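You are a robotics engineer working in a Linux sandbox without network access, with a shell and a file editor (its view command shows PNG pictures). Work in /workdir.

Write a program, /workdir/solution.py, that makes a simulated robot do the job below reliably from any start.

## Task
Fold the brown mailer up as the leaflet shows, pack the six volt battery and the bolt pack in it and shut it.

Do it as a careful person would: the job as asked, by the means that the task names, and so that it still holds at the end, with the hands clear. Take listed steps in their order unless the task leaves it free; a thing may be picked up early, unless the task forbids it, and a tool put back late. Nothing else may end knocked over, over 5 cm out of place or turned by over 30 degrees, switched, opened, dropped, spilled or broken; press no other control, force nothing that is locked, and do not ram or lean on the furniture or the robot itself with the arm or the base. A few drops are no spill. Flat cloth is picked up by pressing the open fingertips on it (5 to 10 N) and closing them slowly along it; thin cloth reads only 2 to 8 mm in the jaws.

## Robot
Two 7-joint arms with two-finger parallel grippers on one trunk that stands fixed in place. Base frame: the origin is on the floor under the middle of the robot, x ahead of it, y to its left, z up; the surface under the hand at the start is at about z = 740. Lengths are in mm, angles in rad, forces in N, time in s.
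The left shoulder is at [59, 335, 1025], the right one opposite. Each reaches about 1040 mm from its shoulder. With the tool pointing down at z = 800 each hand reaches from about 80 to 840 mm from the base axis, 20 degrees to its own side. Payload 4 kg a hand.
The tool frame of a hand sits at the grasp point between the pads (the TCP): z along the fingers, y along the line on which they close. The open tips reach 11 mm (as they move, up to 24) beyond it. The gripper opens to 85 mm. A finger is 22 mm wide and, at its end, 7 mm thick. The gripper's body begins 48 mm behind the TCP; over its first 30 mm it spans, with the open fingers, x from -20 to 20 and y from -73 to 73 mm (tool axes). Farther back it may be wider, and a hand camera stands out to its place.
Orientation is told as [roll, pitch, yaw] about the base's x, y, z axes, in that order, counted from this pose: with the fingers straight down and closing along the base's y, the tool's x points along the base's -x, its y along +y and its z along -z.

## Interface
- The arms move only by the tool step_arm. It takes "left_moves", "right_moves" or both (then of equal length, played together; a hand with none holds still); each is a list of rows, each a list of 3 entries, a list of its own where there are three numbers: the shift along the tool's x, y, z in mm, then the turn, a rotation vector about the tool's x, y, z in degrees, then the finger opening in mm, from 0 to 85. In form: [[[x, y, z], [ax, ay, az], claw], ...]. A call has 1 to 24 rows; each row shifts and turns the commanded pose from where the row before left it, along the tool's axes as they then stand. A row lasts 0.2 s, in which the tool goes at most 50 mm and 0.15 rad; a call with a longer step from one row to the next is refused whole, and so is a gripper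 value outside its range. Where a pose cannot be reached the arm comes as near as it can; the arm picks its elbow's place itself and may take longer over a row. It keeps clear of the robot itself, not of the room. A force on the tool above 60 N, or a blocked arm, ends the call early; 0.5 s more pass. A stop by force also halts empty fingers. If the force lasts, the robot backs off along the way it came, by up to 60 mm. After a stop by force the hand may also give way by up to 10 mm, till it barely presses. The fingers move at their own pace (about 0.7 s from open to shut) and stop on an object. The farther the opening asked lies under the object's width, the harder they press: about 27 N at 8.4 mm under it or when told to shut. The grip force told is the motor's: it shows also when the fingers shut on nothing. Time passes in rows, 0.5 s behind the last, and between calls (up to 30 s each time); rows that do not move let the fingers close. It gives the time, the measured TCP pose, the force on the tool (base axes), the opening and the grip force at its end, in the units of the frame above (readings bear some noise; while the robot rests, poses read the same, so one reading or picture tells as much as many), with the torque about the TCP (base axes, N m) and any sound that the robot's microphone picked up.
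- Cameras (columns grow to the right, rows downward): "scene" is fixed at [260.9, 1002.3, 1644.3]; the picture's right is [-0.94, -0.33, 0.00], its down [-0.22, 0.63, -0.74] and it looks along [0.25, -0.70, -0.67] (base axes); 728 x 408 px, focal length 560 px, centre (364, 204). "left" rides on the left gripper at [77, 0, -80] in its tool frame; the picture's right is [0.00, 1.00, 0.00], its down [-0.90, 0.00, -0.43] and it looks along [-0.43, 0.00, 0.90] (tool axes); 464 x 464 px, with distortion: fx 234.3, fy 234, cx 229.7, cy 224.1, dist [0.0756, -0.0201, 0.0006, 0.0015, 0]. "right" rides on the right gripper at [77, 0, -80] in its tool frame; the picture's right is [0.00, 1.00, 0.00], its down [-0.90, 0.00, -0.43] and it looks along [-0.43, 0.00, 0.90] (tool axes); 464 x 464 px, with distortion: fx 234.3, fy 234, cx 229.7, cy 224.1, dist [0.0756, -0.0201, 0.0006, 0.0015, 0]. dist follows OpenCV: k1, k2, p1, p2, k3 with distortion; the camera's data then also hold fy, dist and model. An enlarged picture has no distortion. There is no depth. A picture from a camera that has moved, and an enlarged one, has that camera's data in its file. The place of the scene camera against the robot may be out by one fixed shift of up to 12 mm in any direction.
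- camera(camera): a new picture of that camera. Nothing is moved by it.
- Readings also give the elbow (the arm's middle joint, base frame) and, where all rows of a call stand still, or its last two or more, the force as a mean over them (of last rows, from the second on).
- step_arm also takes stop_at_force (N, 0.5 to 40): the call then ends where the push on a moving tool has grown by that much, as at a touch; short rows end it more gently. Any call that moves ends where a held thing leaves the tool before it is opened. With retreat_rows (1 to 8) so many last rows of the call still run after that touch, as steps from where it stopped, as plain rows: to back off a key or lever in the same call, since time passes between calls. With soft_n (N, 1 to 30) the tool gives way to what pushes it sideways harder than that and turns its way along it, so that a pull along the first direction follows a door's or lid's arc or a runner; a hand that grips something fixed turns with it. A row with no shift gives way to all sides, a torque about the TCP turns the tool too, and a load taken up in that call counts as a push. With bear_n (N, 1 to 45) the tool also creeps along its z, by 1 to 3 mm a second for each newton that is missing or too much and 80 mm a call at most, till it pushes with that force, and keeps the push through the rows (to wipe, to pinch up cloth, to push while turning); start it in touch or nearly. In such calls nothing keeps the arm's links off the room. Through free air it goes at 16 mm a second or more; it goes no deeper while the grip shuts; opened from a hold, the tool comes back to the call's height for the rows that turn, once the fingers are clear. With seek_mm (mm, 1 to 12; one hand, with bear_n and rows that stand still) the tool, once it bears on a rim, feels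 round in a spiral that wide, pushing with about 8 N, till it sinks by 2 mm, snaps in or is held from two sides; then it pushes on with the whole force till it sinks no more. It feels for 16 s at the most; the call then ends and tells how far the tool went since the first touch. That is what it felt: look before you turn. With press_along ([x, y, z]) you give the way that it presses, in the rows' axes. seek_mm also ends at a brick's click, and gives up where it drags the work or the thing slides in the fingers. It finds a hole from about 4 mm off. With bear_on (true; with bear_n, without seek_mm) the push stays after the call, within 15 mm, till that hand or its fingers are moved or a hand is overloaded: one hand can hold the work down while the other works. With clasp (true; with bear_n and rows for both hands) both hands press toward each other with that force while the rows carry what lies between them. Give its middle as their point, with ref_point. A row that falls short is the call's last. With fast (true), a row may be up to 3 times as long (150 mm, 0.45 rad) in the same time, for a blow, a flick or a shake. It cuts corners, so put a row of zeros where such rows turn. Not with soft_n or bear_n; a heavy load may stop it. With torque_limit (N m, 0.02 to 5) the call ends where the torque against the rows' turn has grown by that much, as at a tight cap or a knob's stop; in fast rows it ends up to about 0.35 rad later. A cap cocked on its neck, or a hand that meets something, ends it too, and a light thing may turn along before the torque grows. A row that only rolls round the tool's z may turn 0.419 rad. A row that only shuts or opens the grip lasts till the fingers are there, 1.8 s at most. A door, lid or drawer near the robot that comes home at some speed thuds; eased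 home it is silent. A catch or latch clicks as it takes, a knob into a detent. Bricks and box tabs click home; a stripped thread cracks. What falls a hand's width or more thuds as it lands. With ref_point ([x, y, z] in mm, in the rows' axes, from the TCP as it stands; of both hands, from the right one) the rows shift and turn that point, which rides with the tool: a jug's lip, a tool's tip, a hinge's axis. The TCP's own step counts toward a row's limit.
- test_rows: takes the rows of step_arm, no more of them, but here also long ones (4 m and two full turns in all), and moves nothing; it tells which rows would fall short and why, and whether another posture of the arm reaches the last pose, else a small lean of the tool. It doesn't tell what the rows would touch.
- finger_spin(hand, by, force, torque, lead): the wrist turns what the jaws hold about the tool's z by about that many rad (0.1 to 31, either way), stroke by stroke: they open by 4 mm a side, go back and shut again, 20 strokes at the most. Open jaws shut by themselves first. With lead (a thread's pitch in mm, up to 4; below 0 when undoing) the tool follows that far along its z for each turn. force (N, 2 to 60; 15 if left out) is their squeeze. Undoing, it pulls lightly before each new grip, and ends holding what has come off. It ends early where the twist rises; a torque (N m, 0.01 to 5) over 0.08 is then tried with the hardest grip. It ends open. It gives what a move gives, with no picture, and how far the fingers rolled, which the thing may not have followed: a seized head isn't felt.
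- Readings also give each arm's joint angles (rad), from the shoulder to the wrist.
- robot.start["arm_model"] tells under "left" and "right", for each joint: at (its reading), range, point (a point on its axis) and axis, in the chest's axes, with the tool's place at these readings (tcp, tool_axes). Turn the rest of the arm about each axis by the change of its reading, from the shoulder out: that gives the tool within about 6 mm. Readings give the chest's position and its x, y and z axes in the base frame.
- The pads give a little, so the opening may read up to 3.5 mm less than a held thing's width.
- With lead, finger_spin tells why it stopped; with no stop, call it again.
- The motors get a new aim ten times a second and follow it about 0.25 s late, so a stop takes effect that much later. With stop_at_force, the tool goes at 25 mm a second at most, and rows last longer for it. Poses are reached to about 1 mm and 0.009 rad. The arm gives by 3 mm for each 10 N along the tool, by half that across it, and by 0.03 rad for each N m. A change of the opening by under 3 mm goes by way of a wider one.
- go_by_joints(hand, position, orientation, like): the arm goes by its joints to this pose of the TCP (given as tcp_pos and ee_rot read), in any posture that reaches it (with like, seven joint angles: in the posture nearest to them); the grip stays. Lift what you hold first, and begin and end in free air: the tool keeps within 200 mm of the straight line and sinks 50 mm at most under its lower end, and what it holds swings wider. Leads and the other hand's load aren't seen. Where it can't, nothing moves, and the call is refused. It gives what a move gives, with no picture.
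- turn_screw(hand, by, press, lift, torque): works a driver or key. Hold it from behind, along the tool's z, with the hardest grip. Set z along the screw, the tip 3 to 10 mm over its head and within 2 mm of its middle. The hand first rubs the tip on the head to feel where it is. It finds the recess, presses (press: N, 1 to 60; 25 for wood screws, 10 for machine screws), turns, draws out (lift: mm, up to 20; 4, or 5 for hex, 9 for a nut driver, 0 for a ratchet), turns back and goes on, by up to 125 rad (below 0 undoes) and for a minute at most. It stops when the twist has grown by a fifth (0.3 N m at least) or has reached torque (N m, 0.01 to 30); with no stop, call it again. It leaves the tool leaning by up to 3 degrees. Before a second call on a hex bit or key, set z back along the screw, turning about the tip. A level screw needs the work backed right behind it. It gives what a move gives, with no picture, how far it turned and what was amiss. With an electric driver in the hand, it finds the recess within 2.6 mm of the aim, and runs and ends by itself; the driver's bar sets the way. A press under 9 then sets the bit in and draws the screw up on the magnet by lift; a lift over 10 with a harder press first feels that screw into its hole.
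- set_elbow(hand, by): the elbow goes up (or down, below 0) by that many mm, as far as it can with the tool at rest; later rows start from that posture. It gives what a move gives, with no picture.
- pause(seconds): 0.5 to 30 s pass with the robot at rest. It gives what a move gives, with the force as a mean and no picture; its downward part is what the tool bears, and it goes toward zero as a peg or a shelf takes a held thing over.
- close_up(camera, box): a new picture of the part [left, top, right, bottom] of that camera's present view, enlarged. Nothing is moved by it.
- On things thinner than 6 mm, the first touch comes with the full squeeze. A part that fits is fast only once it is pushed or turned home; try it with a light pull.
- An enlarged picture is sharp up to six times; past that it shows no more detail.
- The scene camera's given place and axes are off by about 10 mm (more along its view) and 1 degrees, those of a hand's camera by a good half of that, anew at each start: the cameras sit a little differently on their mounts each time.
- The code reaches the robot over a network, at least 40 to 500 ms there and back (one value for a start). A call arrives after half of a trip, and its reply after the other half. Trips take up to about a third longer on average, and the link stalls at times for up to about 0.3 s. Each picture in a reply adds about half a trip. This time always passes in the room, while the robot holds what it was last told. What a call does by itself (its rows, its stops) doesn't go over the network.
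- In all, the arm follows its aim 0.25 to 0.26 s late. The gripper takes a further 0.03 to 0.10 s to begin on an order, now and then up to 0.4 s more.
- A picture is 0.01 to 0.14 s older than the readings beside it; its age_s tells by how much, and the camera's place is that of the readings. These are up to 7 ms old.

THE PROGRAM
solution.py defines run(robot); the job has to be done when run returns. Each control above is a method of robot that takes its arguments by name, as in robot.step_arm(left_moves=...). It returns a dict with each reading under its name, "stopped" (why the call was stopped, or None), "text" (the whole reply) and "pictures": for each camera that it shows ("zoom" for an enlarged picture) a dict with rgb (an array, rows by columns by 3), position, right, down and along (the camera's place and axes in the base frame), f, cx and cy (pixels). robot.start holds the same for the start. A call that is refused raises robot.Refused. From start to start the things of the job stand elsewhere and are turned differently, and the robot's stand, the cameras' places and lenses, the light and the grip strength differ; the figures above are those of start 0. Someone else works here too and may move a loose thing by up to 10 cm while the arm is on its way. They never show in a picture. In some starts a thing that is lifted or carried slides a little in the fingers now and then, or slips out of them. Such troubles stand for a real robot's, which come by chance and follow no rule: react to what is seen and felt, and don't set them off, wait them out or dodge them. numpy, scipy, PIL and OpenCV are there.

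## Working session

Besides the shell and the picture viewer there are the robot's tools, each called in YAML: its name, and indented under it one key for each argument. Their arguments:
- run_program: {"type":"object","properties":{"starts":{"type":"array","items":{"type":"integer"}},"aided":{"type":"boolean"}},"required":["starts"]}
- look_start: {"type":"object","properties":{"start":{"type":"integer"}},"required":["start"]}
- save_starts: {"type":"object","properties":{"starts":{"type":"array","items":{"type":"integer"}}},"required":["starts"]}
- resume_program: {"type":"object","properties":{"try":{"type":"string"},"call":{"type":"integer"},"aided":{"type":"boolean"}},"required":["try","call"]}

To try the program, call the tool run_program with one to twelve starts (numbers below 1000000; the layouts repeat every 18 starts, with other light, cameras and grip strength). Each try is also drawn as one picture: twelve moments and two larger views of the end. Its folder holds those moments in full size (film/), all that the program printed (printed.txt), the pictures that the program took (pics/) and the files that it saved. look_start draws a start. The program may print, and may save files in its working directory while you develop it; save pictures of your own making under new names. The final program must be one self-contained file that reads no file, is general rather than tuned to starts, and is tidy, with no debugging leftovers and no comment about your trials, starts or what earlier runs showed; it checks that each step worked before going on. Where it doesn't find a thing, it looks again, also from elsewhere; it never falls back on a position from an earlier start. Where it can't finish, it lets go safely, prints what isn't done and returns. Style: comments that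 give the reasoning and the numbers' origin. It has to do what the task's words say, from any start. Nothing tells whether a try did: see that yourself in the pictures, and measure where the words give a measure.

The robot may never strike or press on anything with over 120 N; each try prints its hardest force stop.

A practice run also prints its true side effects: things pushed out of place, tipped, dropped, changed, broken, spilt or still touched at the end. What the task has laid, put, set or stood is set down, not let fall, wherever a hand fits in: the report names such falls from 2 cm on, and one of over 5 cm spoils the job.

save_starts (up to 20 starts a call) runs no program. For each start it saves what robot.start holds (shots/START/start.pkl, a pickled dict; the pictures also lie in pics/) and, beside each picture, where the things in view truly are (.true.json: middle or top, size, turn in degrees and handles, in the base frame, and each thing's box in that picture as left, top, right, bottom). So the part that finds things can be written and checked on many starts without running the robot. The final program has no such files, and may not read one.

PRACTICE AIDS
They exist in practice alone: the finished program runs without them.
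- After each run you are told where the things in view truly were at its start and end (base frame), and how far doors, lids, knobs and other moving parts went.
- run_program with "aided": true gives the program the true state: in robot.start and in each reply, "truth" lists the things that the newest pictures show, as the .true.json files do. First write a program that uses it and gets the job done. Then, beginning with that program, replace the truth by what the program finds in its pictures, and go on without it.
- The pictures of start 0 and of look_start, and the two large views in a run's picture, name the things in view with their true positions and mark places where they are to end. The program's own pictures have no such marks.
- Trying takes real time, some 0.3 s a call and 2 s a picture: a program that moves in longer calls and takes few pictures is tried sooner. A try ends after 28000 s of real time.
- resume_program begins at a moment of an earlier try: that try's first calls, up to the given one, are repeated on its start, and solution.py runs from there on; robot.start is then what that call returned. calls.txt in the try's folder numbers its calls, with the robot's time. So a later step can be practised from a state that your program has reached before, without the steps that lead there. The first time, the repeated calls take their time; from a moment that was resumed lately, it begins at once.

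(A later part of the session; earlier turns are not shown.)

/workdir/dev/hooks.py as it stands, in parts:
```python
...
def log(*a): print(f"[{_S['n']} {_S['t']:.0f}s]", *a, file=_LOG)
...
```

run_program:
  starts: [0,2,3,5,7,17]
  aided: true

```text
start 0: the program ran to its end; ended at 826 s after 595 calls; force stops 0; side effects: none; picture: runs/040_start0/film.png
truly, at the start (base frame, mm): brown mailer middle [580.0, 47.0, 741.0], turned 32.0 degrees; six volt battery middle [547.0, 415.0, 752.0], turned 8.0 degrees; brown mailer inside top [578.0, 51.0, 743.0], turned 32.0 degrees; bolt pack middle [638.0, -213.0, 749.0], turned -1.0 degrees; brown mailer left front ear middle [529.0, -86.0, 741.0], turned to -0.0 degrees (shut 90.0, open 0.0); brown mailer left wall top middle [440.0, -40.0, 741.0], turned to 0.0 degrees (shut 90.0, open 0.0); brown mailer left outer wall middle [472.0, -20.0, 741.0], turned to -0.0 degrees (shut 90.0, open 0.0); brown mailer left inner wall middle [409.0, -59.0, 741.0], turned to 0.0 degrees (shut 90.0, open 0.0); brown mailer tuck flap middle [444.0, 266.0, 741.0], turned to -0.0 degrees (shut 90.0, open 0.0); brown mailer lid middle [488.0, 195.0, 741.0], turned to -0.0 degrees (shut 90.0, open 0.0); brown mailer front wall middle [626.0, -27.0, 741.0], turned to 0.0 degrees (shut 90.0, open 0.0); brown mailer right lid wing middle [579.0, 252.0, 741.0], turned to 0.0 degrees (shut 90.0, open 0.0); brown mailer back wall middle [533.0, 122.0, 741.0], turned to -0.0 degrees (shut 90.0, open 0.0); brown mailer left lid wing middle [397.0, 139.0, 741.0], turned to 0.0 degrees (shut 90.0, open 0.0); brown mailer right back ear middle [631.0, 181.0, 741.0], turned to 0.0 degrees (shut 90.0, open 0.0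); brown mailer left back ear middle [438.0, 61.0, 741.0], turned to 0.0 degrees (shut 90.0, open 0.0)
truly, at the end (base frame, mm): brown mailer middle [545.0, -40.0, 741.0], turned -64.0 degrees; six volt battery middle [532.0, -13.0, 755.0], turned 25.0 degrees; brown mailer inside top [548.0, -38.0, 743.0], turned -64.0 degrees; bolt pack middle [564.0, -77.0, 752.0], turned 28.0 degrees; brown mailer left lid wing middle [506.0, 30.0, 821.0], turned to 95.4 degrees (shut 90.0, open 0.0); brown mailer left wall top middle [505.0, 41.0, 810.0], turned to 87.1 degrees (shut 90.0, open 0.0); brown mailer right lid wing middle [577.0, -113.0, 821.0], turned to 94.8 degrees (shut 90.0, open 0.0); brown mailer tuck flap middle [490.0, -67.0, 870.0], turned to 44.0 degrees (shut 90.0, open 0.0); brown mailer right wall top middle [584.0, -121.0, 809.0], turned to 92.1 degrees (shut 90.0, open 0.0); brown mailer right front ear middle [557.0, -134.0, 775.0], turned to 89.5 degrees (shut 90.0, open 0.0); brown mailer left outer wall middle [503.0, 44.0, 776.0], turned to 89.6 degrees (shut 90.0, open 0.0); brown mailer right outer wall middle [586.0, -124.0, 776.0], turned to 89.6 degrees (shut 90.0, open 0.0); brown mailer lid middle [555.0, -35.0, 841.0], turned to 51.6 degrees (shut 90.0, open 0.0); brown mailer front wall middle [495.0, -64.0, 775.0], turned to 88.5 degrees (shut 90.0, open 0.0); brown mailer back wall middle [592.0, -16.0, 776.0], turned to 90.9 degrees (shut 90.0, open 0.0)
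truly, parts that move: brown mailer left front ear turns from 90 (shut) to 0 (open) degrees: -0 at the start, -26.3 to 157 on the way, 89.5 at the end; brown mailer left wall top turns from 90 (shut) to 0 (open) degrees: 0 at the start, -0.8 to 97.4 on the way, 87.1 at the end; brown mailer left outer wall turns from 90 (shut) to 0 (open) degrees: -0 at the start, -3 to 90.4 on the way, 89.6 at the end; brown mailer left inner wall turns from 90 (shut) to 0 (open) degrees: 0 at the start, 0 to 111.4 on the way, 92.2 at the end; brown mailer tuck flap turns from 90 (shut) to 0 (open) degrees: -0 at the start, -0 to 93.8 on the way, 44 at the end; brown mailer lid turns from 90 (shut) to 0 (open) degrees: -0 at the start, -4.3 to 85.8 on the way, 51.6 at the end; brown mailer front wall turns from 90 (shut) to 0 (open) degrees: 0 at the start, 0 to 146.1 on the way, 88.5 at the end; brown mailer right lid wing turns from 90 (shut) to 0 (open) degrees: 0 at the start, 0 to 163.9 on the way, 94.8 at the end
folding the right ears: the mailer does not look as expected
locking the left side: the tabs did not click home
shutting the lid: the tuck flap missed the box
shutting the lid: the fingers met something on their way
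shutting the lid: the fingers met something on their way
shutting the lid: the fingers met something on their way
shutting the lid: the fingers met something on their way
Not done: shutting the lid.

start 2: the program ran to its end; ended at 870 s after 527 calls; force stops 0; side effects: none; picture: runs/040_start2/film.png
truly, at the start (base frame, mm): brown mailer middle [553.0, -25.0, 741.0], turned -150.0 degrees; six volt battery middle [577.0, 260.0, 752.0], turned 119.0 degrees; brown mailer inside top [554.0, -29.0, 743.0], turned -150.0 degrees; bolt pack middle [510.0, -361.0, 749.0], turned -67.0 degrees; brown mailer right lid wing middle [546.0, -230.0, 741.0], turned to 0.0 degrees (shut 90.0, open 0.0); brown mailer right back ear middle [497.0, -157.0, 741.0], turned to 0.0 degrees (shut 90.0, open 0.0); brown mailer right wall top middle [409.0, -107.0, 741.0], turned to 0.0 degrees (shut 90.0, open 0.0); brown mailer right inner wall middle [377.0, -126.0, 741.0], turned to 0.0 degrees (shut 90.0, open 0.0); brown mailer right outer wall middle [442.0, -89.0, 741.0], turned to -0.0 degrees (shut 90.0, open 0.0); brown mailer lid middle [639.0, -177.0, 741.0], turned to -0.0 degrees (shut 90.0, open 0.0); brown mailer front wall middle [509.0, 51.0, 741.0], turned to 0.0 degrees (shut 90.0, open 0.0); brown mailer back wall middle [596.0, -102.0, 741.0], turned to -0.0 degrees (shut 90.0, open 0.0); brown mailer tuck flap middle [680.0, -249.0, 741.0], turned to -0.0 degrees (shut 90.0, open 0.0); brown mailer right front ear middle [411.0, -7.0, 741.0], turned to -0.0 degrees (shut 90.0, open 0.0); brown mailer left front ear middle [608.0, 106.0, 741.0], turned to -0.0 degrees (shut 90.0, open 0.0); brown mailer left lid wing middle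 [732.0, -124.0, 741.0], turned to 0.0 degrees (shut 90.0, open 0.0)
truly, at the end (base frame, mm): brown mailer middle [562.0, -42.0, 741.0], turned -69.0 degrees; six volt battery middle [551.0, -14.0, 755.0], turned 22.0 degrees; brown mailer inside top [566.0, -41.0, 743.0], turned -69.0 degrees; bolt pack middle [579.0, -80.0, 752.0], turned 22.0 degrees; brown mailer left wall top middle [529.0, 42.0, 810.0], turned to 87.7 degrees (shut 90.0, open 0.0); brown mailer left lid wing middle [529.0, 31.0, 821.0], turned to 94.7 degrees (shut 90.0, open 0.0); brown mailer right lid wing middle [587.0, -119.0, 821.0], turned to 93.9 degrees (shut 90.0, open 0.0); brown mailer right wall top middle [595.0, -126.0, 809.0], turned to 92.3 degrees (shut 90.0, open 0.0); brown mailer tuck flap middle [505.0, -65.0, 869.0], turned to 44.0 degrees (shut 90.0, open 0.0); brown mailer right front ear middle [565.0, -138.0, 775.0], turned to 89.5 degrees (shut 90.0, open 0.0); brown mailer left outer wall middle [528.0, 45.0, 776.0], turned to 89.6 degrees (shut 90.0, open 0.0); brown mailer left inner wall middle [530.0, 38.0, 776.0], turned to 91.7 degrees (shut 90.0, open 0.0); brown mailer right outer wall middle [596.0, -129.0, 776.0], turned to 89.6 degrees (shut 90.0, open 0.0); brown mailer left front ear middle [500.0, 30.0, 775.0], turned to 89.5 degrees (shut 90.0, open 0.0); brown mailer lid middle [572.0, -38.0, 841.0], turned to 51.8 degrees (shut 90.0, open 0.0); brown mailer front wall middle [510.0, -63.0, 775.0], turned to 87.7 degrees (shut 90.0, open 0.0)
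truly, parts that move: brown mailer right lid wing turns from 90 (shut) to 0 (open) degrees: 0 at the start, 0 to 163.2 on the way, 93.9 at the end; brown mailer right back ear turns from 90 (shut) to 0 (open) degrees: 0 at the start, -32.1 to 158.5 on the way, 89.5 at the end; brown mailer right wall top turns from 90 (shut) to 0 (open) degrees: 0 at the start, 0 to 99 on the way, 92.3 at the end; brown mailer right inner wall turns from 90 (shut) to 0 (open) degrees: 0 at the start, 0 to 109.3 on the way, 87.1 at the end; brown mailer right outer wall turns from 90 (shut) to 0 (open) degrees: -0 at the start, -0 to 90.4 on the way, 89.6 at the end; brown mailer lid turns from 90 (shut) to 0 (open) degrees: -0 at the start, -4.3 to 85.2 on the way, 51.8 at the end; brown mailer front wall turns from 90 (shut) to 0 (open) degrees: 0 at the start, 0 to 145 on the way, 87.7 at the end; brown mailer back wall turns from 90 (shut) to 0 (open) degrees: -0 at the start, -0.4 to 149.2 on the way, 91.1 at the end
shutting the lid: the tuck flap missed the box
shutting the lid: the fingers met something on their way
shutting the lid: the fingers met something on their way
shutting the lid: the fingers met something on their way
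shutting the lid: the fingers met something on their way
Not done: shutting the lid.

start 3: the program ran to its end; ended at 815 s after 525 calls; force stops 0; side effects: none; picture: runs/040_start3/film.png
truly, at the start (base frame, mm): brown mailer middle [446.0, 52.0, 741.0], turned -104.0 degrees; six volt battery middle [625.0, 312.0, 752.0], turned 91.0 degrees; brown mailer inside top [450.0, 51.0, 743.0], turned -104.0 degrees; bolt pack middle [345.0, -230.0, 749.0], turned 114.0 degrees; brown mailer left inner wall middle [495.0, 247.0, 741.0], turned to 0.0 degrees (shut 90.0, open 0.0); brown mailer right back ear middle [502.0, -80.0, 741.0], turned to 0.0 degrees (shut 90.0, open 0.0); brown mailer left wall top middle [486.0, 212.0, 741.0], turned to 0.0 degrees (shut 90.0, open 0.0); brown mailer right lid wing middle [588.0, -95.0, 741.0], turned to 0.0 degrees (shut 90.0, open 0.0); brown mailer left outer wall middle [477.0, 176.0, 741.0], turned to -0.0 degrees (shut 90.0, open 0.0); brown mailer left back ear middle [557.0, 141.0, 741.0], turned to 0.0 degrees (shut 90.0, open 0.0); brown mailer right outer wall middle [414.0, -72.0, 741.0], turned to -0.0 degrees (shut 90.0, open 0.0); brown mailer right wall top middle [405.0, -108.0, 741.0], turned to 0.0 degrees (shut 90.0, open 0.0); brown mailer right inner wall middle [396.0, -144.0, 741.0], turned to 0.0 degrees (shut 90.0, open 0.0); brown mailer back wall middle [531.0, 30.0, 741.0], turned to -0.0 degrees (shut 90.0, open 0.0); brown mailer lid middle [615.0, 9.0, 741.0], turned to -0.0 degrees (shut 90.0, open 0.0); brown mailer left lid wing middle [641.0, 113.0, 741.0], turned to 0.0 degrees (shut 90.0, open 0.0)
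truly, at the end (base frame, mm): brown mailer middle [606.0, -143.0, 741.0], turned -65.0 degrees; six volt battery middle [592.0, -111.0, 755.0], turned 26.0 degrees; brown mailer inside top [610.0, -141.0, 743.0], turned -65.0 degrees; bolt pack middle [626.0, -183.0, 752.0], turned -156.0 degrees; brown mailer left lid wing middle [568.0, -71.0, 823.0], turned to 92.4 degrees (shut 90.0, open 0.0); brown mailer left wall top middle [568.0, -61.0, 809.0], turned to 90.9 degrees (shut 90.0, open 0.0); brown mailer right lid wing middle [637.0, -217.0, 823.0], turned to 93.3 degrees (shut 90.0, open 0.0); brown mailer tuck flap middle [553.0, -168.0, 874.0], turned to 44.3 degrees (shut 90.0, open 0.0); brown mailer right wall top middle [644.0, -225.0, 809.0], turned to 91.6 degrees (shut 90.0, open 0.0); brown mailer left outer wall middle [566.0, -58.0, 776.0], turned to 89.6 degrees (shut 90.0, open 0.0); brown mailer right front ear middle [616.0, -238.0, 775.0], turned to 89.5 degrees (shut 90.0, open 0.0); brown mailer left inner wall middle [569.0, -65.0, 776.0], turned to 88.5 degrees (shut 90.0, open 0.0); brown mailer left front ear middle [539.0, -75.0, 775.0], turned to 89.5 degrees (shut 90.0, open 0.0); brown mailer right outer wall middle [646.0, -228.0, 776.0], turned to 89.6 degrees (shut 90.0, open 0.0); brown mailer lid middle [617.0, -138.0, 843.0], turned to 49.3 degrees (shut 90.0, open 0.0); brown mailer front wall middle [556.0, -167.0, 775.0], turned to 87.2 degrees (shut 90.0, open 0.0)
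truly, parts that move: brown mailer left inner wall turns from 90 (shut) to 0 (open) degrees: 0 at the start, 0 to 102 on the way, 88.5 at the end; brown mailer right back ear turns from 90 (shut) to 0 (open) degrees: 0 at the start, -31.6 to 155.6 on the way, 89.5 at the end; brown mailer left wall top turns from 90 (shut) to 0 (open) degrees: 0 at the start, -1.2 to 97.5 on the way, 90.9 at the end; brown mailer right lid wing turns from 90 (shut) to 0 (open) degrees: 0 at the start, 0 to 161.7 on the way, 93.3 at the end; brown mailer left outer wall turns from 90 (shut) to 0 (open) degrees: -0 at the start, -2.3 to 90.4 on the way, 89.6 at the end; brown mailer left back ear turns from 90 (shut) to 0 (open) degrees: 0 at the start, -31.6 to 152.6 on the way, 89.5 at the end; brown mailer right outer wall turns from 90 (shut) to 0 (open) degrees: -0 at the start, -0 to 90.4 on the way, 89.6 at the end; brown mailer right wall top turns from 90 (shut) to 0 (open) degrees: 0 at the start, 0 to 95.7 on the way, 91.6 at the end
shutting the lid: the tuck flap missed the box
shutting the lid: the fingers met something on their way
shutting the lid: the fingers met something on their way
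shutting the lid: the fingers met something on their way
shutting the lid: the fingers met something on their way
Not done: shutting the lid.

start 5: the program ran to its end; ended at 971 s after 739 calls; force stops 0; side effects: none; picture: runs/040_start5/film.png
truly, at the start (base frame, mm): brown mailer middle [347.0, 9.0, 741.0], turned -78.0 degrees; six volt battery middle [414.0, 269.0, 752.0], turned -146.0 degrees; brown mailer inside top [351.0, 10.0, 743.0], turned -78.0 degrees; bolt pack middle [533.0, -317.0, 749.0], turned 25.0 degrees; brown mailer left lid wing middle [496.0, 149.0, 741.0], turned to 0.0 degrees (shut 90.0, open 0.0); brown mailer left back ear middle [408.0, 138.0, 741.0], turned to 0.0 degrees (shut 90.0, open 0.0); brown mailer lid middle [518.0, 44.0, 741.0], turned to -0.0 degrees (shut 90.0, open 0.0); brown mailer tuck flap middle [599.0, 61.0, 741.0], turned to -0.0 degrees (shut 90.0, open 0.0); brown mailer left wall top middle [313.0, 170.0, 741.0], turned to 0.0 degrees (shut 90.0, open 0.0); brown mailer back wall middle [433.0, 27.0, 741.0], turned to -0.0 degrees (shut 90.0, open 0.0); brown mailer left outer wall middle [321.0, 134.0, 741.0], turned to -0.0 degrees (shut 90.0, open 0.0); brown mailer left inner wall middle [306.0, 206.0, 741.0], turned to 0.0 degrees (shut 90.0, open 0.0); brown mailer right inner wall middle [388.0, -189.0, 741.0], turned to 0.0 degrees (shut 90.0, open 0.0); brown mailer right wall top middle [381.0, -153.0, 741.0], turned to 0.0 degrees (shut 90.0, open 0.0); brown mailer right back ear middle [455.0, -85.0, 741.0], turned to 0.0 degrees (shut 90.0, open 0.0); leaflet middle [764.0, 44.0, 873.0], turned -97.0 degrees
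truly, at the end (base frame, mm): brown mailer middle [494.0, -25.0, 741.0], turned -65.0 degrees; six volt battery middle [478.0, 6.0, 755.0], turned -156.0 degrees; brown mailer inside top [497.0, -24.0, 743.0], turned -65.0 degrees; bolt pack middle [510.0, -59.0, 752.0], turned -156.0 degrees; brown mailer left lid wing middle [456.0, 46.0, 821.0], turned to 92.8 degrees (shut 90.0, open 0.0); brown mailer left wall top middle [456.0, 57.0, 810.0], turned to 86.3 degrees (shut 90.0, open 0.0); brown mailer right lid wing middle [523.0, -99.0, 822.0], turned to 95.9 degrees (shut 90.0, open 0.0); brown mailer tuck flap middle [439.0, -51.0, 870.0], turned to 43.6 degrees (shut 90.0, open 0.0); brown mailer right wall top middle [531.0, -107.0, 809.0], turned to 91.4 degrees (shut 90.0, open 0.0); brown mailer left outer wall middle [455.0, 60.0, 776.0], turned to 89.6 degrees (shut 90.0, open 0.0); brown mailer right front ear middle [504.0, -120.0, 774.0], turned to 89.5 degrees (shut 90.0, open 0.0); brown mailer left inner wall middle [458.0, 53.0, 776.0], turned to 93.0 degrees (shut 90.0, open 0.0); brown mailer right outer wall middle [533.0, -110.0, 776.0], turned to 89.6 degrees (shut 90.0, open 0.0); brown mailer right inner wall middle [530.0, -104.0, 776.0], turned to 88.0 degrees (shut 90.0, open 0.0); brown mailer lid middle [504.0, -21.0, 841.0], turned to 51.3 degrees (shut 90.0, open 0.0); brown mailer front wall middle [444.0, -48.0, 775.0], turned to 89.7 degrees (shut 90.0, open 0.0)
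truly, parts that move: brown mailer left lid wing turns from 90 (shut) to 0 (open) degrees: 0 at the start, 0 to 159.3 on the way, 92.8 at the end; brown mailer left back ear turns from 90 (shut) to 0 (open) degrees: 0 at the start, -46.6 to 160.4 on the way, 89.5 at the end; brown mailer lid turns from 90 (shut) to 0 (open) degrees: -0 at the start, -4.9 to 86.2 on the way, 51.3 at the end; brown mailer tuck flap turns from 90 (shut) to 0 (open) degrees: -0 at the start, -0 to 93.1 on the way, 43.6 at the end; brown mailer left wall top turns from 90 (shut) to 0 (open) degrees: 0 at the start, -0.9 to 98.9 on the way, 86.3 at the end; brown mailer back wall turns from 90 (shut) to 0 (open) degrees: -0 at the start, -0.4 to 152.7 on the way, 91.1 at the end; brown mailer left outer wall turns from 90 (shut) to 0 (open) degrees: -0 at the start, -3.5 to 90.4 on the way, 89.6 at the end; brown mailer left inner wall turns from 90 (shut) to 0 (open) degrees: 0 at the start, 0 to 111.5 on the way, 93 at the end
folding the left ears: an ear does not stay in
folding the left ears: an ear does not stay in
folding the left ears: an ear does not stay in
locking the left side: the tabs did not click home
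locking the left side: the tabs did not click home
shutting the lid: the tuck flap missed the box
shutting the lid: the fingers met something on their way
shutting the lid: the fingers met something on their way
shutting the lid: the fingers met something on their way
shutting the lid: the fingers met something on their way
Not done: shutting the lid.

start 7: the program ran to its end; ended at 861 s after 641 calls; force stops 0; side effects: none; picture: runs/040_start7/film.png
truly, at the start (base frame, mm): brown mailer middle [475.0, 137.0, 741.0], turned 49.0 degrees; six volt battery middle [343.0, 402.0, 752.0], turned -35.0 degrees; brown mailer inside top [472.0, 140.0, 743.0], turned 49.0 degrees; bolt pack middle [468.0, -246.0, 749.0], turned 30.0 degrees; brown mailer right back ear middle [485.0, 280.0, 741.0], turned to 0.0 degrees (shut 90.0, open 0.0); brown mailer right lid wing middle [414.0, 332.0, 741.0], turned to 0.0 degrees (shut 90.0, open 0.0); brown mailer back wall middle [409.0, 195.0, 741.0], turned to -0.0 degrees (shut 90.0, open 0.0); brown mailer right outer wall middle [559.0, 233.0, 741.0], turned to -0.0 degrees (shut 90.0, open 0.0); brown mailer right wall top middle [583.0, 261.0, 741.0], turned to 0.0 degrees (shut 90.0, open 0.0); brown mailer lid middle [344.0, 252.0, 741.0], turned to -0.0 degrees (shut 90.0, open 0.0); brown mailer left inner wall middle [343.0, -15.0, 741.0], turned to 0.0 degrees (shut 90.0, open 0.0); brown mailer left wall top middle [367.0, 13.0, 741.0], turned to 0.0 degrees (shut 90.0, open 0.0); brown mailer right inner wall middle [608.0, 289.0, 741.0], turned to 0.0 degrees (shut 90.0, open 0.0); brown mailer left outer wall middle [391.0, 41.0, 741.0], turned to -0.0 degrees (shut 90.0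, open 0.0); brown mailer left front ear middle [465.0, -6.0, 741.0], turned to -0.0 degrees (shut 90.0, open 0.0); brown mailer tuck flap middle [281.0, 306.0, 741.0], turned to -0.0 degrees (shut 90.0, open 0.0)
truly, at the end (base frame, mm): brown mailer middle [610.0, -137.0, 741.0], turned -67.0 degrees; six volt battery middle [591.0, -98.0, 755.0], turned -160.0 degrees; brown mailer inside top [613.0, -135.0, 743.0], turned -67.0 degrees; bolt pack middle [629.0, -179.0, 752.0], turned -158.0 degrees; brown mailer left lid wing middle [575.0, -64.0, 824.0], turned to 93.1 degrees (shut 90.0, open 0.0); brown mailer left wall top middle [574.0, -54.0, 809.0], turned to 90.6 degrees (shut 90.0, open 0.0); brown mailer right lid wing middle [638.0, -212.0, 824.0], turned to 93.3 degrees (shut 90.0, open 0.0); brown mailer tuck flap middle [556.0, -160.0, 874.0], turned to 44.2 degrees (shut 90.0, open 0.0); brown mailer right wall top middle [645.0, -220.0, 809.0], turned to 91.0 degrees (shut 90.0, open 0.0); brown mailer left outer wall middle [573.0, -51.0, 776.0], turned to 89.6 degrees (shut 90.0, open 0.0); brown mailer right front ear middle [617.0, -232.0, 775.0], turned to 89.5 degrees (shut 90.0, open 0.0); brown mailer left inner wall middle [576.0, -57.0, 776.0], turned to 88.8 degrees (shut 90.0, open 0.0); brown mailer right outer wall middle [647.0, -223.0, 776.0], turned to 89.6 degrees (shut 90.0, open 0.0); brown mailer lid middle [621.0, -132.0, 843.0], turned to 49.2 degrees (shut 90.0, open 0.0); brown mailer front wall middle [559.0, -158.0, 775.0], turned to 88.7 degrees (shut 90.0, open 0.0); brown mailer back wall middle [659.0, -116.0, 776.0], turned to 91.1 degrees (shut 90.0, open 0.0)
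truly, parts that move: brown mailer right back ear turns from 90 (shut) to 0 (open) degrees: 0 at the start, -45.4 to 155.9 on the way, 89.5 at the end; brown mailer right lid wing turns from 90 (shut) to 0 (open) degrees: 0 at the start, -0.1 to 163.8 on the way, 93.3 at the end; brown mailer back wall turns from 90 (shut) to 0 (open) degrees: -0 at the start, -0.3 to 152.4 on the way, 91.1 at the end; brown mailer right outer wall turns from 90 (shut) to 0 (open) degrees: -0 at the start, -0 to 90.4 on the way, 89.6 at the end; brown mailer right wall top turns from 90 (shut) to 0 (open) degrees: 0 at the start, 0 to 98.2 on the way, 91 at the end; brown mailer lid turns from 90 (shut) to 0 (open) degrees: -0 at the start, -4.1 to 85.5 on the way, 49.2 at the end; brown mailer left inner wall turns from 90 (shut) to 0 (open) degrees: 0 at the start, 0 to 111.5 on the way, 88.8 at the end; brown mailer left wall top turns from 90 (shut) to 0 (open) degrees: 0 at the start, -0.9 to 98.8 on the way, 90.6 at the end
locking the left side: the tabs did not click home
locking the left side: the tabs did not click home
shutting the lid: the tuck flap missed the box
shutting the lid: the fingers met something on their way
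shutting the lid: the fingers met something on their way
shutting the lid: the fingers met something on their way
shutting the lid: the fingers met something on their way
Not done: shutting the lid.

start 17: the program ran to its end; ended at 690 s after 316 calls; force stops 0; side effects: none; picture: runs/040_start17/film.png
truly, at the start (base frame, mm): brown mailer middle [527.0, -59.0, 741.0], turned -117.0 degrees; six volt battery middle [675.0, 338.0, 752.0], turned -2.0 degrees; brown mailer inside top [531.0, -61.0, 743.0], turned -117.0 degrees; bolt pack middle [579.0, -372.0, 749.0], turned 127.0 degrees; brown mailer right inner wall middle [434.0, -238.0, 741.0], turned to 0.0 degrees (shut 90.0, open 0.0); brown mailer right back ear middle [552.0, -200.0, 741.0], turned to 0.0 degrees (shut 90.0, open 0.0); brown mailer right lid wing middle [633.0, -235.0, 741.0], turned to 0.0 degrees (shut 90.0, open 0.0); brown mailer right wall top middle [451.0, -206.0, 741.0], turned to 0.0 degrees (shut 90.0, open 0.0); brown mailer right outer wall middle [468.0, -173.0, 741.0], turned to -0.0 degrees (shut 90.0, open 0.0); brown mailer back wall middle [605.0, -100.0, 741.0], turned to -0.0 degrees (shut 90.0, open 0.0); brown mailer right front ear middle [398.0, -121.0, 741.0], turned to -0.0 degrees (shut 90.0, open 0.0); brown mailer lid middle [682.0, -140.0, 741.0], turned to -0.0 degrees (shut 90.0, open 0.0); brown mailer tuck flap middle [755.0, -178.0, 741.0], turned to -0.0 degrees (shut 90.0, open 0.0); brown mailer front wall middle [449.0, -19.0, 741.0], turned to 0.0 degrees (shut 90.0, open 0.0); brown mailer left lid wing middle [731.0, -44.0, 741.0], turned to 0.0 degrees (shut 90.0, open 0.0); brown mailer left back ear middle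 [656.0, 2.0, 741.0], turned to 0.0 degrees (shut 90.0, open 0.0)
truly, at the end (base frame, mm): brown mailer middle [471.0, -4.0, 741.0], turned -90.0 degrees; six volt battery middle [613.0, 425.0, 752.0], turned -160.0 degrees; brown mailer inside top [475.0, -4.0, 743.0], turned -90.0 degrees; bolt pack middle [580.0, -425.0, 749.0], turned 160.0 degrees; brown mailer left lid wing middle [541.0, 103.0, 861.0], turned to 0.0 degrees (shut 90.0, open 0.0); brown mailer right lid wing middle [542.0, -111.0, 861.0], turned to 0.1 degrees (shut 90.0, open 0.0); brown mailer left inner wall middle [470.0, 197.0, 742.0], turned to 0.4 degrees (shut 90.0, open 0.0); brown mailer right inner wall middle [472.0, -206.0, 742.0], turned to -0.0 degrees (shut 90.0, open 0.0); brown mailer left wall top middle [470.0, 161.0, 742.0], turned to -0.1 degrees (shut 90.0, open 0.0); brown mailer right wall top middle [471.0, -169.0, 742.0], turned to -0.0 degrees (shut 90.0, open 0.0); brown mailer left front ear middle [437.0, 84.0, 777.0], turned to 94.5 degrees (shut 90.0, open 0.0); brown mailer right front ear middle [437.0, -92.0, 777.0], turned to 94.8 degrees (shut 90.0, open 0.0); brown mailer right back ear middle [506.0, -93.0, 777.0], turned to 92.5 degrees (shut 90.0, open 0.0); brown mailer left outer wall middle [470.0, 123.0, 742.0], turned to 0.1 degrees (shut 90.0, open 0.0); brown mailer right outer wall middle [471.0, -132.0, 742.0], turned to 0.1 degrees (shut 90.0, open 0.0); brown mailer left back ear middle [541.0, 106.0, 772.0], turned to -32.0 degrees (shut 90.0, open 0.0)
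truly, parts that move: brown mailer right inner wall turns from 90 (shut) to 0 (open) degrees: 0 at the start, 0 to 0 on the way, -0 at the end; brown mailer right back ear turns from 90 (shut) to 0 (open) degrees: 0 at the start, -41.1 to 157.8 on the way, 92.5 at the end; brown mailer right lid wing turns from 90 (shut) to 0 (open) degrees: 0 at the start, 0 to 0.1 on the way, 0.1 at the end; brown mailer right wall top turns from 90 (shut) to 0 (open) degrees: 0 at the start, 0 to 0 on the way, -0 at the end; brown mailer right outer wall turns from 90 (shut) to 0 (open) degrees: -0 at the start, -0 to 0.2 on the way, 0.1 at the end; brown mailer back wall turns from 90 (shut) to 0 (open) degrees: -0 at the start, -0.3 to 151.3 on the way, 82.2 at the end; brown mailer right front ear turns from 90 (shut) to 0 (open) degrees: -0 at the start, -22.1 to 159.8 on the way, 94.8 at the end; brown mailer lid turns from 90 (shut) to 0 (open) degrees: -0 at the start, -0 to 9.3 on the way, -0 at the end
folding the right ears: the mailer does not look as expected
folding the left ears: an ear does not stay in
folding the left ears: an ear does not stay in
folding the left ears: an ear does not stay in
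folding the left ears: an ear does not stay in
folding the left ears: an ear does not stay in
Not done: folding the left ears, locking the left side, locking the right side, packing the battery, packing the bolt pack, folding the left wing, folding the right wing, shutting the lid.
```

```bash
cd /workdir; cat > dev/sum.sh <<'E'
#!/bin/bash
for d in /workdir/runs/$1*; do echo "## $(basename $d)"; grep -E "FAILED|BAD|TEXT.*(thud|crack)|slip |inside |Traceback|Error" $d/log.txt | cut -c1-170; grep -E "look" $d/log.txt | tail -1 | sed -E 's/ (l|r)(fe|be|o|t|i)=[0-9/-]+//g' | cut -c1-170; done
E
chmod +x dev/sum.sh; dev/sum.sh 040
```

```text
## 040_start0
[116 204s] lookBAD hold mf0.047 c1.0 [479.3  59.9 175.1] err[-0.4 -0.1 -0.2] tilt0 F=73/90 B=91/87 lfe=-9/-8 lbe=-19/-17 rfe=-9/-8 rbe=-16
[116 204s] FAILED folding the right ears Failed('the mailer does not look as expected') 
[261 452s] FAILED locking the left side Failed('the tabs did not click home') 
[405 595s] slip [-0.6  0.9] (array([-0.4, -1.4,  5.8]), 0)
[410 606s]   . lies_inside l F[ 0.  -0.1  0.3] g85.2 tip[-24.6 -22.7 150.3] 
[415 608s] look lies_inside mf0.000 c0.4 [479.5 -11.3 -87.5] err[ 0.2 -0.3 -0.3] tilt0 F=90 B=88 lfe=92 lbe=96/90 lo=90/90 lt=90/89 li=90/91 rfe=91 rbe=94/90 ro=90/90 rt=
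[415 608s] inside True [-24.   12.3   0. ] 89 mf0.06 (array([-25.1,   3.6,  15. ]), 3.0, 0)
[428 622s] slip [-0.4  0.2] (array([ 0. , -1.2,  2.8]), 0)
[433 633s]   . lies_inside r F[-0.7  0.7 -0.5] g85.0 tip[ 25.8 -21.7 150.3] 
[438 636s] look lies_inside mf0.000 c0.3 [479.5 -11.2 -87.5] err[ 0.3 -0.1 -0.3] tilt0 F=90/90 B=88 lfe=92 lbe=96/90 lo=90/90 lt=90/89 li=90/91 rfe=90 rbe=94/90 ro=90/90 
[438 636s] inside True [46.6  5.5  0. ] -83 mf0.01 (array([43. ,  2.6, 12. ]), 4.0, 0)
[533 768s] FAILED shutting the lid Failed('the tuck flap missed the box') 
[548 784s] FAILED shutting the lid Failed('the fingers met something on their way') 
[562 796s] FAILED shutting the lid Failed('the fingers met something on their way') 
[576 809s] FAILED shutting the lid Failed('the fingers met something on their way') 
[590 821s] FAILED shutting the lid Failed('the fingers met something on their way') 
[595 825s] look inspect mf0.000 c0.8 [545.  -40.  -63.4] err[ 0.4 -0.2  0.4] tilt0 F=89/88 B=91/91 lid=51/52 tuck=44/44 lw=78/95 rw=77/95
## 040_start17
[126 259s] lookBAD hold mf0.067 c1.1 [486.   58.7 181.1] err[-2.1  1.5 -0. ] tilt0 F=73/90 B=91/87 lfe=-9/-8 lbe=-22/-21 rfe=-5/-8 rbe=-21
[126 259s] FAILED folding the right ears Failed('the mailer does not look as expected') 
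[204 447s] FAILED folding the left ears Failed('an ear does not stay in') 
[231 506s] FAILED folding the left ears Failed('an ear does not stay in') 
[258 566s] FAILED folding the left ears Failed('an ear does not stay in') 
[285 625s] FAILED folding the left ears Failed('an ear does not stay in') 
[312 686s] FAILED folding the left ears Failed('an ear does not stay in') 
[316 689s] look inspect mf0.000 c1.5 [471.   -4.6 -89.9] err[-0.  -0.4 -0. ] tilt0 F=83 B=83
## 040_start2
[337 594s] slip [0.6 1.6] (array([-0.7, -0.9,  5.6]), 0)
[342 607s]   . lies_inside l F[0.  0.7 0.5] g85.4 tip[-24.8 -21.1 150.5] 
[347 611s] look lies_inside mf0.000 c0.4 [480.9  -6.5 -91.3] err[ 1.3 -0.5  0.3] tilt0 F=89 B=88 lfe=92 lbe=95/90 lo=91/90 lt=90/90 li=90/89 rfe=92 rbe=95/90 ro=90/90 rt=
[347 611s] inside True [-23.2  10.    0. ] -90 mf0.04 (array([-25.5,   2.5,  15. ]), -1.0, 0)
[360 628s] slip [-0.   0.6] (array([ 0.1, -1.3,  2.3]), 0)
[365 641s]   . lies_inside r F[-0.1 -0.6 -0.5] g85.3 tip[ 23.7 -21.4 150.9] 
[370 644s] look lies_inside mf0.000 c0.4 [481.1  -6.5 -91.2] err[ 1.4 -0.5  0.4] tilt0 F=89 B=88 lfe=92/90 lbe=95/90 lo=91/90 lt=90/90 li=90/89 rfe=92/90 rbe=95/90 ro=90/
[370 644s] inside True [45.6  5.5  0. ] -83 mf0.01 (array([41.5,  2.8, 12. ]), 0.0, 0)
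[465 797s] FAILED shutting the lid Failed('the tuck flap missed the box') 
[480 815s] FAILED shutting the lid Failed('the fingers met something on their way') 
[494 831s] FAILED shutting the lid Failed('the fingers met something on their way') 
[508 847s] FAILED shutting the lid Failed('the fingers met something on their way') 
[522 863s] FAILED shutting the lid Failed('the fingers met something on their way') 
[527 868s] look inspect mf0.000 c0.9 [563.3 -43.1 -68.8] err[ 1.2 -1.   0. ] tilt0 F=88/88 B=91 lid=52/52 tuck=43/44 lw=103/95 rw=35/94
## 040_start3
[334 564s] slip [0.3 0.8] (array([-0.1, -2.1,  6.2]), 1)
[339 575s]   . lies_inside l F[0.2 0.  0.7] g85.3 tip[-24.4 -21.8 150.3] 
[344 578s] look lies_inside mf0.000 c0.3 [475.3  -5.4 -90.6] err[ 0.3 -0.7 -0. ] tilt0 F=87 B=85 lfe=92/90 lbe=93/89 lo=90/90 lt=90/93 li=90/86 rfe=92 rbe=92/90 ro=90/90 
[344 578s] inside True [-23.7   9.3   0. ] 90 mf0.03 (array([-26.4,   3.4,  15. ]), -1.0, 0)
[357 595s] slip [0.4 0.3] (array([-0. ,  1.2,  3.6]), 0)
[362 607s]   . lies_inside r F[-0.3  0.4  1. ] g84.7 tip[ 22.9 -22.8 151.1] 
[367 609s] look lies_inside mf0.000 c0.3 [475.5  -5.2 -90.6] err[ 0.5 -0.5 -0. ] tilt0 F=87 B=85 lfe=92/90 lbe=93/89 lo=90/90 lt=90/93 li=90/86 rfe=92/90 rbe=92/90 ro=89/
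[367 609s] inside True [44.9  4.2  0. ] -83 mf0.00 (array([42.8,  3. , 12. ]), 180.0, 0)
[463 754s] FAILED shutting the lid Failed('the tuck flap missed the box') 
[478 770s] FAILED shutting the lid Failed('the fingers met something on their way') 
[492 783s] FAILED shutting the lid Failed('the fingers met something on their way') 
[506 796s] FAILED shutting the lid Failed('the fingers met something on their way') 
[520 809s] FAILED shutting the lid Failed('the fingers met something on their way') 
[525 814s] look inspect mf0.001 c0.8 [ 606.7 -144.   -64.7] err[ 0.7 -1.1 -0.2] tilt0 F=87/87 B=91 lid=50/49 tuck=43/44 lw=93/92 rw=37/93
## 040_start5
[199 364s] FAILED folding the left ears Failed('an ear does not stay in') 
[226 414s] FAILED folding the left ears Failed('an ear does not stay in') 
[253 464s] FAILED folding the left ears Failed('an ear does not stay in') 
[347 584s] FAILED locking the left side Failed('the tabs did not click home') 
[409 642s] FAILED locking the left side Failed('the tabs did not click home') 
[548 767s] slip [ 4.2 -2.1] (array([0.3, 0.1, 5.1]), 1)
[553 778s]   . lies_inside l F[ 0.3 -0.6  0.5] g85.1 tip[-24.3 -21.3 148.9] 
[558 780s] look lies_inside mf0.000 c0.4 [435.9  -4.  -88.2] err[-0.1  1.7 -0. ] tilt0 F=89 B=86 lfe=92 lbe=95/90 lo=90/90 lt=90/88 li=90/92 rfe=90 rbe=95/90 ro=90/90 rt=
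[558 780s] inside True [-24.2  13.2   0. ] -88 mf0.10 (array([-24. ,   0.8,  15. ]), -178.0, 0)
[571 793s] slip [3.2 0.1] (array([-0.3,  2.2,  3.7]), 1)
[576 804s]   . lies_inside r F[ 0.1 -0.2  0.8] g84.6 tip[ 25.4 -21.8 151.4] 
[581 806s] look lies_inside mf0.000 c0.4 [435.9  -4.  -88.2] err[-0.1  1.7  0. ] tilt0 F=90 B=86 lfe=92 lbe=95/90 lo=90/90 lt=90/88 li=90/92 rfe=90 rbe=95/90 ro=90/90 rt=
[581 806s] inside True [44.   3.6  0. ] -88 mf0.01 (array([42.1,  3.7, 12. ]), -178.0, 0)
[677 926s] FAILED shutting the lid Failed('the tuck flap missed the box') 
[692 938s] FAILED shutting the lid Failed('the fingers met something on their way') 
[706 949s] FAILED shutting the lid Failed('the fingers met something on their way') 
[720 958s] FAILED shutting the lid Failed('the fingers met something on their way') 
[734 967s] FAILED shutting the lid Failed('the fingers met something on their way') 
[739 971s] look inspect mf0.000 c0.7 [493.2 -24.  -65.3] err[-0.8  1.3 -0.1] tilt0 F=90/90 B=91 lid=51/51 tuck=43/44 lw=100/93 rw=69/96
## 040_start7
[260 452s] FAILED locking the left side Failed('the tabs did not click home') 
[318 514s] FAILED locking the left side Failed('the tabs did not click home') 
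[451 648s] slip [ 4.1 -1.9] (array([0.2, 1.2, 5.8]), 0)
[456 658s]   . lies_inside l F[-0.1  0.9  0. ] g84.9 tip[-24.2 -21.6 149.9] 
[461 660s] look lies_inside mf0.000 c0.2 [477.8 -12.3 -89.1] err[-0.2 -1.  -0.2] tilt0 F=90 B=86 lfe=92 lbe=98/90 lo=90/90 lt=90/93 li=90/87 rfe=91 rbe=93/90 ro=90/90 rt=
[461 660s] inside True [-26.2  10.3   0. ] 88 mf0.06 (array([-25.3,   1.6,  15. ]), -179.0, 0)
[474 673s] slip [ 0.3 -0.1] (array([-0.3,  0.8,  2.1]), 0)
[479 683s]   . lies_inside r F[ 0.1 -0.1 -0.2] g84.8 tip[ 25.8 -22.4 149.4] 
[484 685s] look lies_inside mf0.000 c0.3 [477.7 -12.1 -89.1] err[-0.3 -0.8 -0.3] tilt0 F=90 B=86 lfe=92 lbe=98/90 lo=90/90 lt=90/93 li=90/87 rfe=91 rbe=93/90 ro=90/90 rt=
[484 685s] inside True [41.2  4.1  0. ] 86 mf0.02 (array([44. ,  4.7, 12. ]), -179.0, 0)
[579 808s] FAILED shutting the lid Failed('the tuck flap missed the box') 
[594 822s] FAILED shutting the lid Failed('the fingers met something on their way') 
[608 834s] FAILED shutting the lid Failed('the fingers met something on their way') 
[622 846s] FAILED shutting the lid Failed('the fingers met something on their way') 
[636 857s] FAILED shutting the lid Failed('the fingers met something on their way') 
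[641 861s] look inspect mf0.000 c0.9 [ 609.5 -138.4  -66.9] err[-0.1 -1.4  0.1] tilt0 F=89/89 B=91/91 lid=50/49 tuck=44/44 lw=98/93 rw=86/93
```

```bash
cd /workdir; ls; ls runs | tail -20; wc -l src/*.py; cat dev/mk.sh; cat dev/x.py; cat dev/lg.sh dev/sum.sh
```

```text
__pycache__
dev
pics
runs
shots
solution.py
src
src_v1
start0
tmp
033_start5
033_start7
034_start16
034_start4
034_start5
035_start4
036_start17
036_start4
036_start5
037_start17
037_start4
037_start5
038_start17
039_start5
040_start0
040_start17
040_start2
040_start3
040_start5
040_start7
  107 src/a_geo.py
  144 src/b_arms.py
  263 src/c_vision.py
  108 src/d_poses.py
  690 src/e_job.py
 1312 total
#!/bin/bash
# usage: [X=dev/x.py] mk.sh [LAST]   dev build;  mk.sh final
cd /workdir
if [ "$1" = final ]; then cat src/[0a-e]_*.py > solution.py; else
(cat src/[0a-e]_*.py dev/hooks.py; echo "LAST=${1:-99}"; [ -n "$X" ] && cat $X) > solution.py; fi; python3 -m py_compile solution.py; python3 -m pyflakes solution.py 2>/dev/null | head -5
traced('tuck_in', lambda: ['lid','tuck',('wing',-1),('wing',1),'front','back'])
traced('shut', lambda: ['lid','tuck',('wing',-1),('wing',1),'front','back'])
traced('lower_lid', lambda: [])
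traced('lock_side', lambda h: [(n,h) for n in ('top','inner','outer','front ear','back ear')])
#!/bin/bash
# lg.sh run [from-regex] : trimmed log
sed -n "/${2:-===}/,\$p" /workdir/runs/$1*/log.txt | sed -E 's/ (l|r)(fe|be)=[0-9/-]+//g; s/ (l|r)(o|t|i)=(8[4-9]|9[0-5])(\/(8[4-9]|9[0-5]))?//g; s/ +/ /g; s/ c[0-9.]+ / /' | cut -c1-${3:-200}
#!/bin/bash
for d in /workdir/runs/$1*; do echo "## $(basename $d)"; grep -E "FAILED|BAD|TEXT.*(thud|crack)|slip |inside |Traceback|Error" $d/log.txt | cut -c1-170; grep -E "look" $d/log.txt | tail -1 | sed -E 's/ (l|r)(fe|be|o|t|i)=[0-9/-]+//g' | cut -c1-170; done
```

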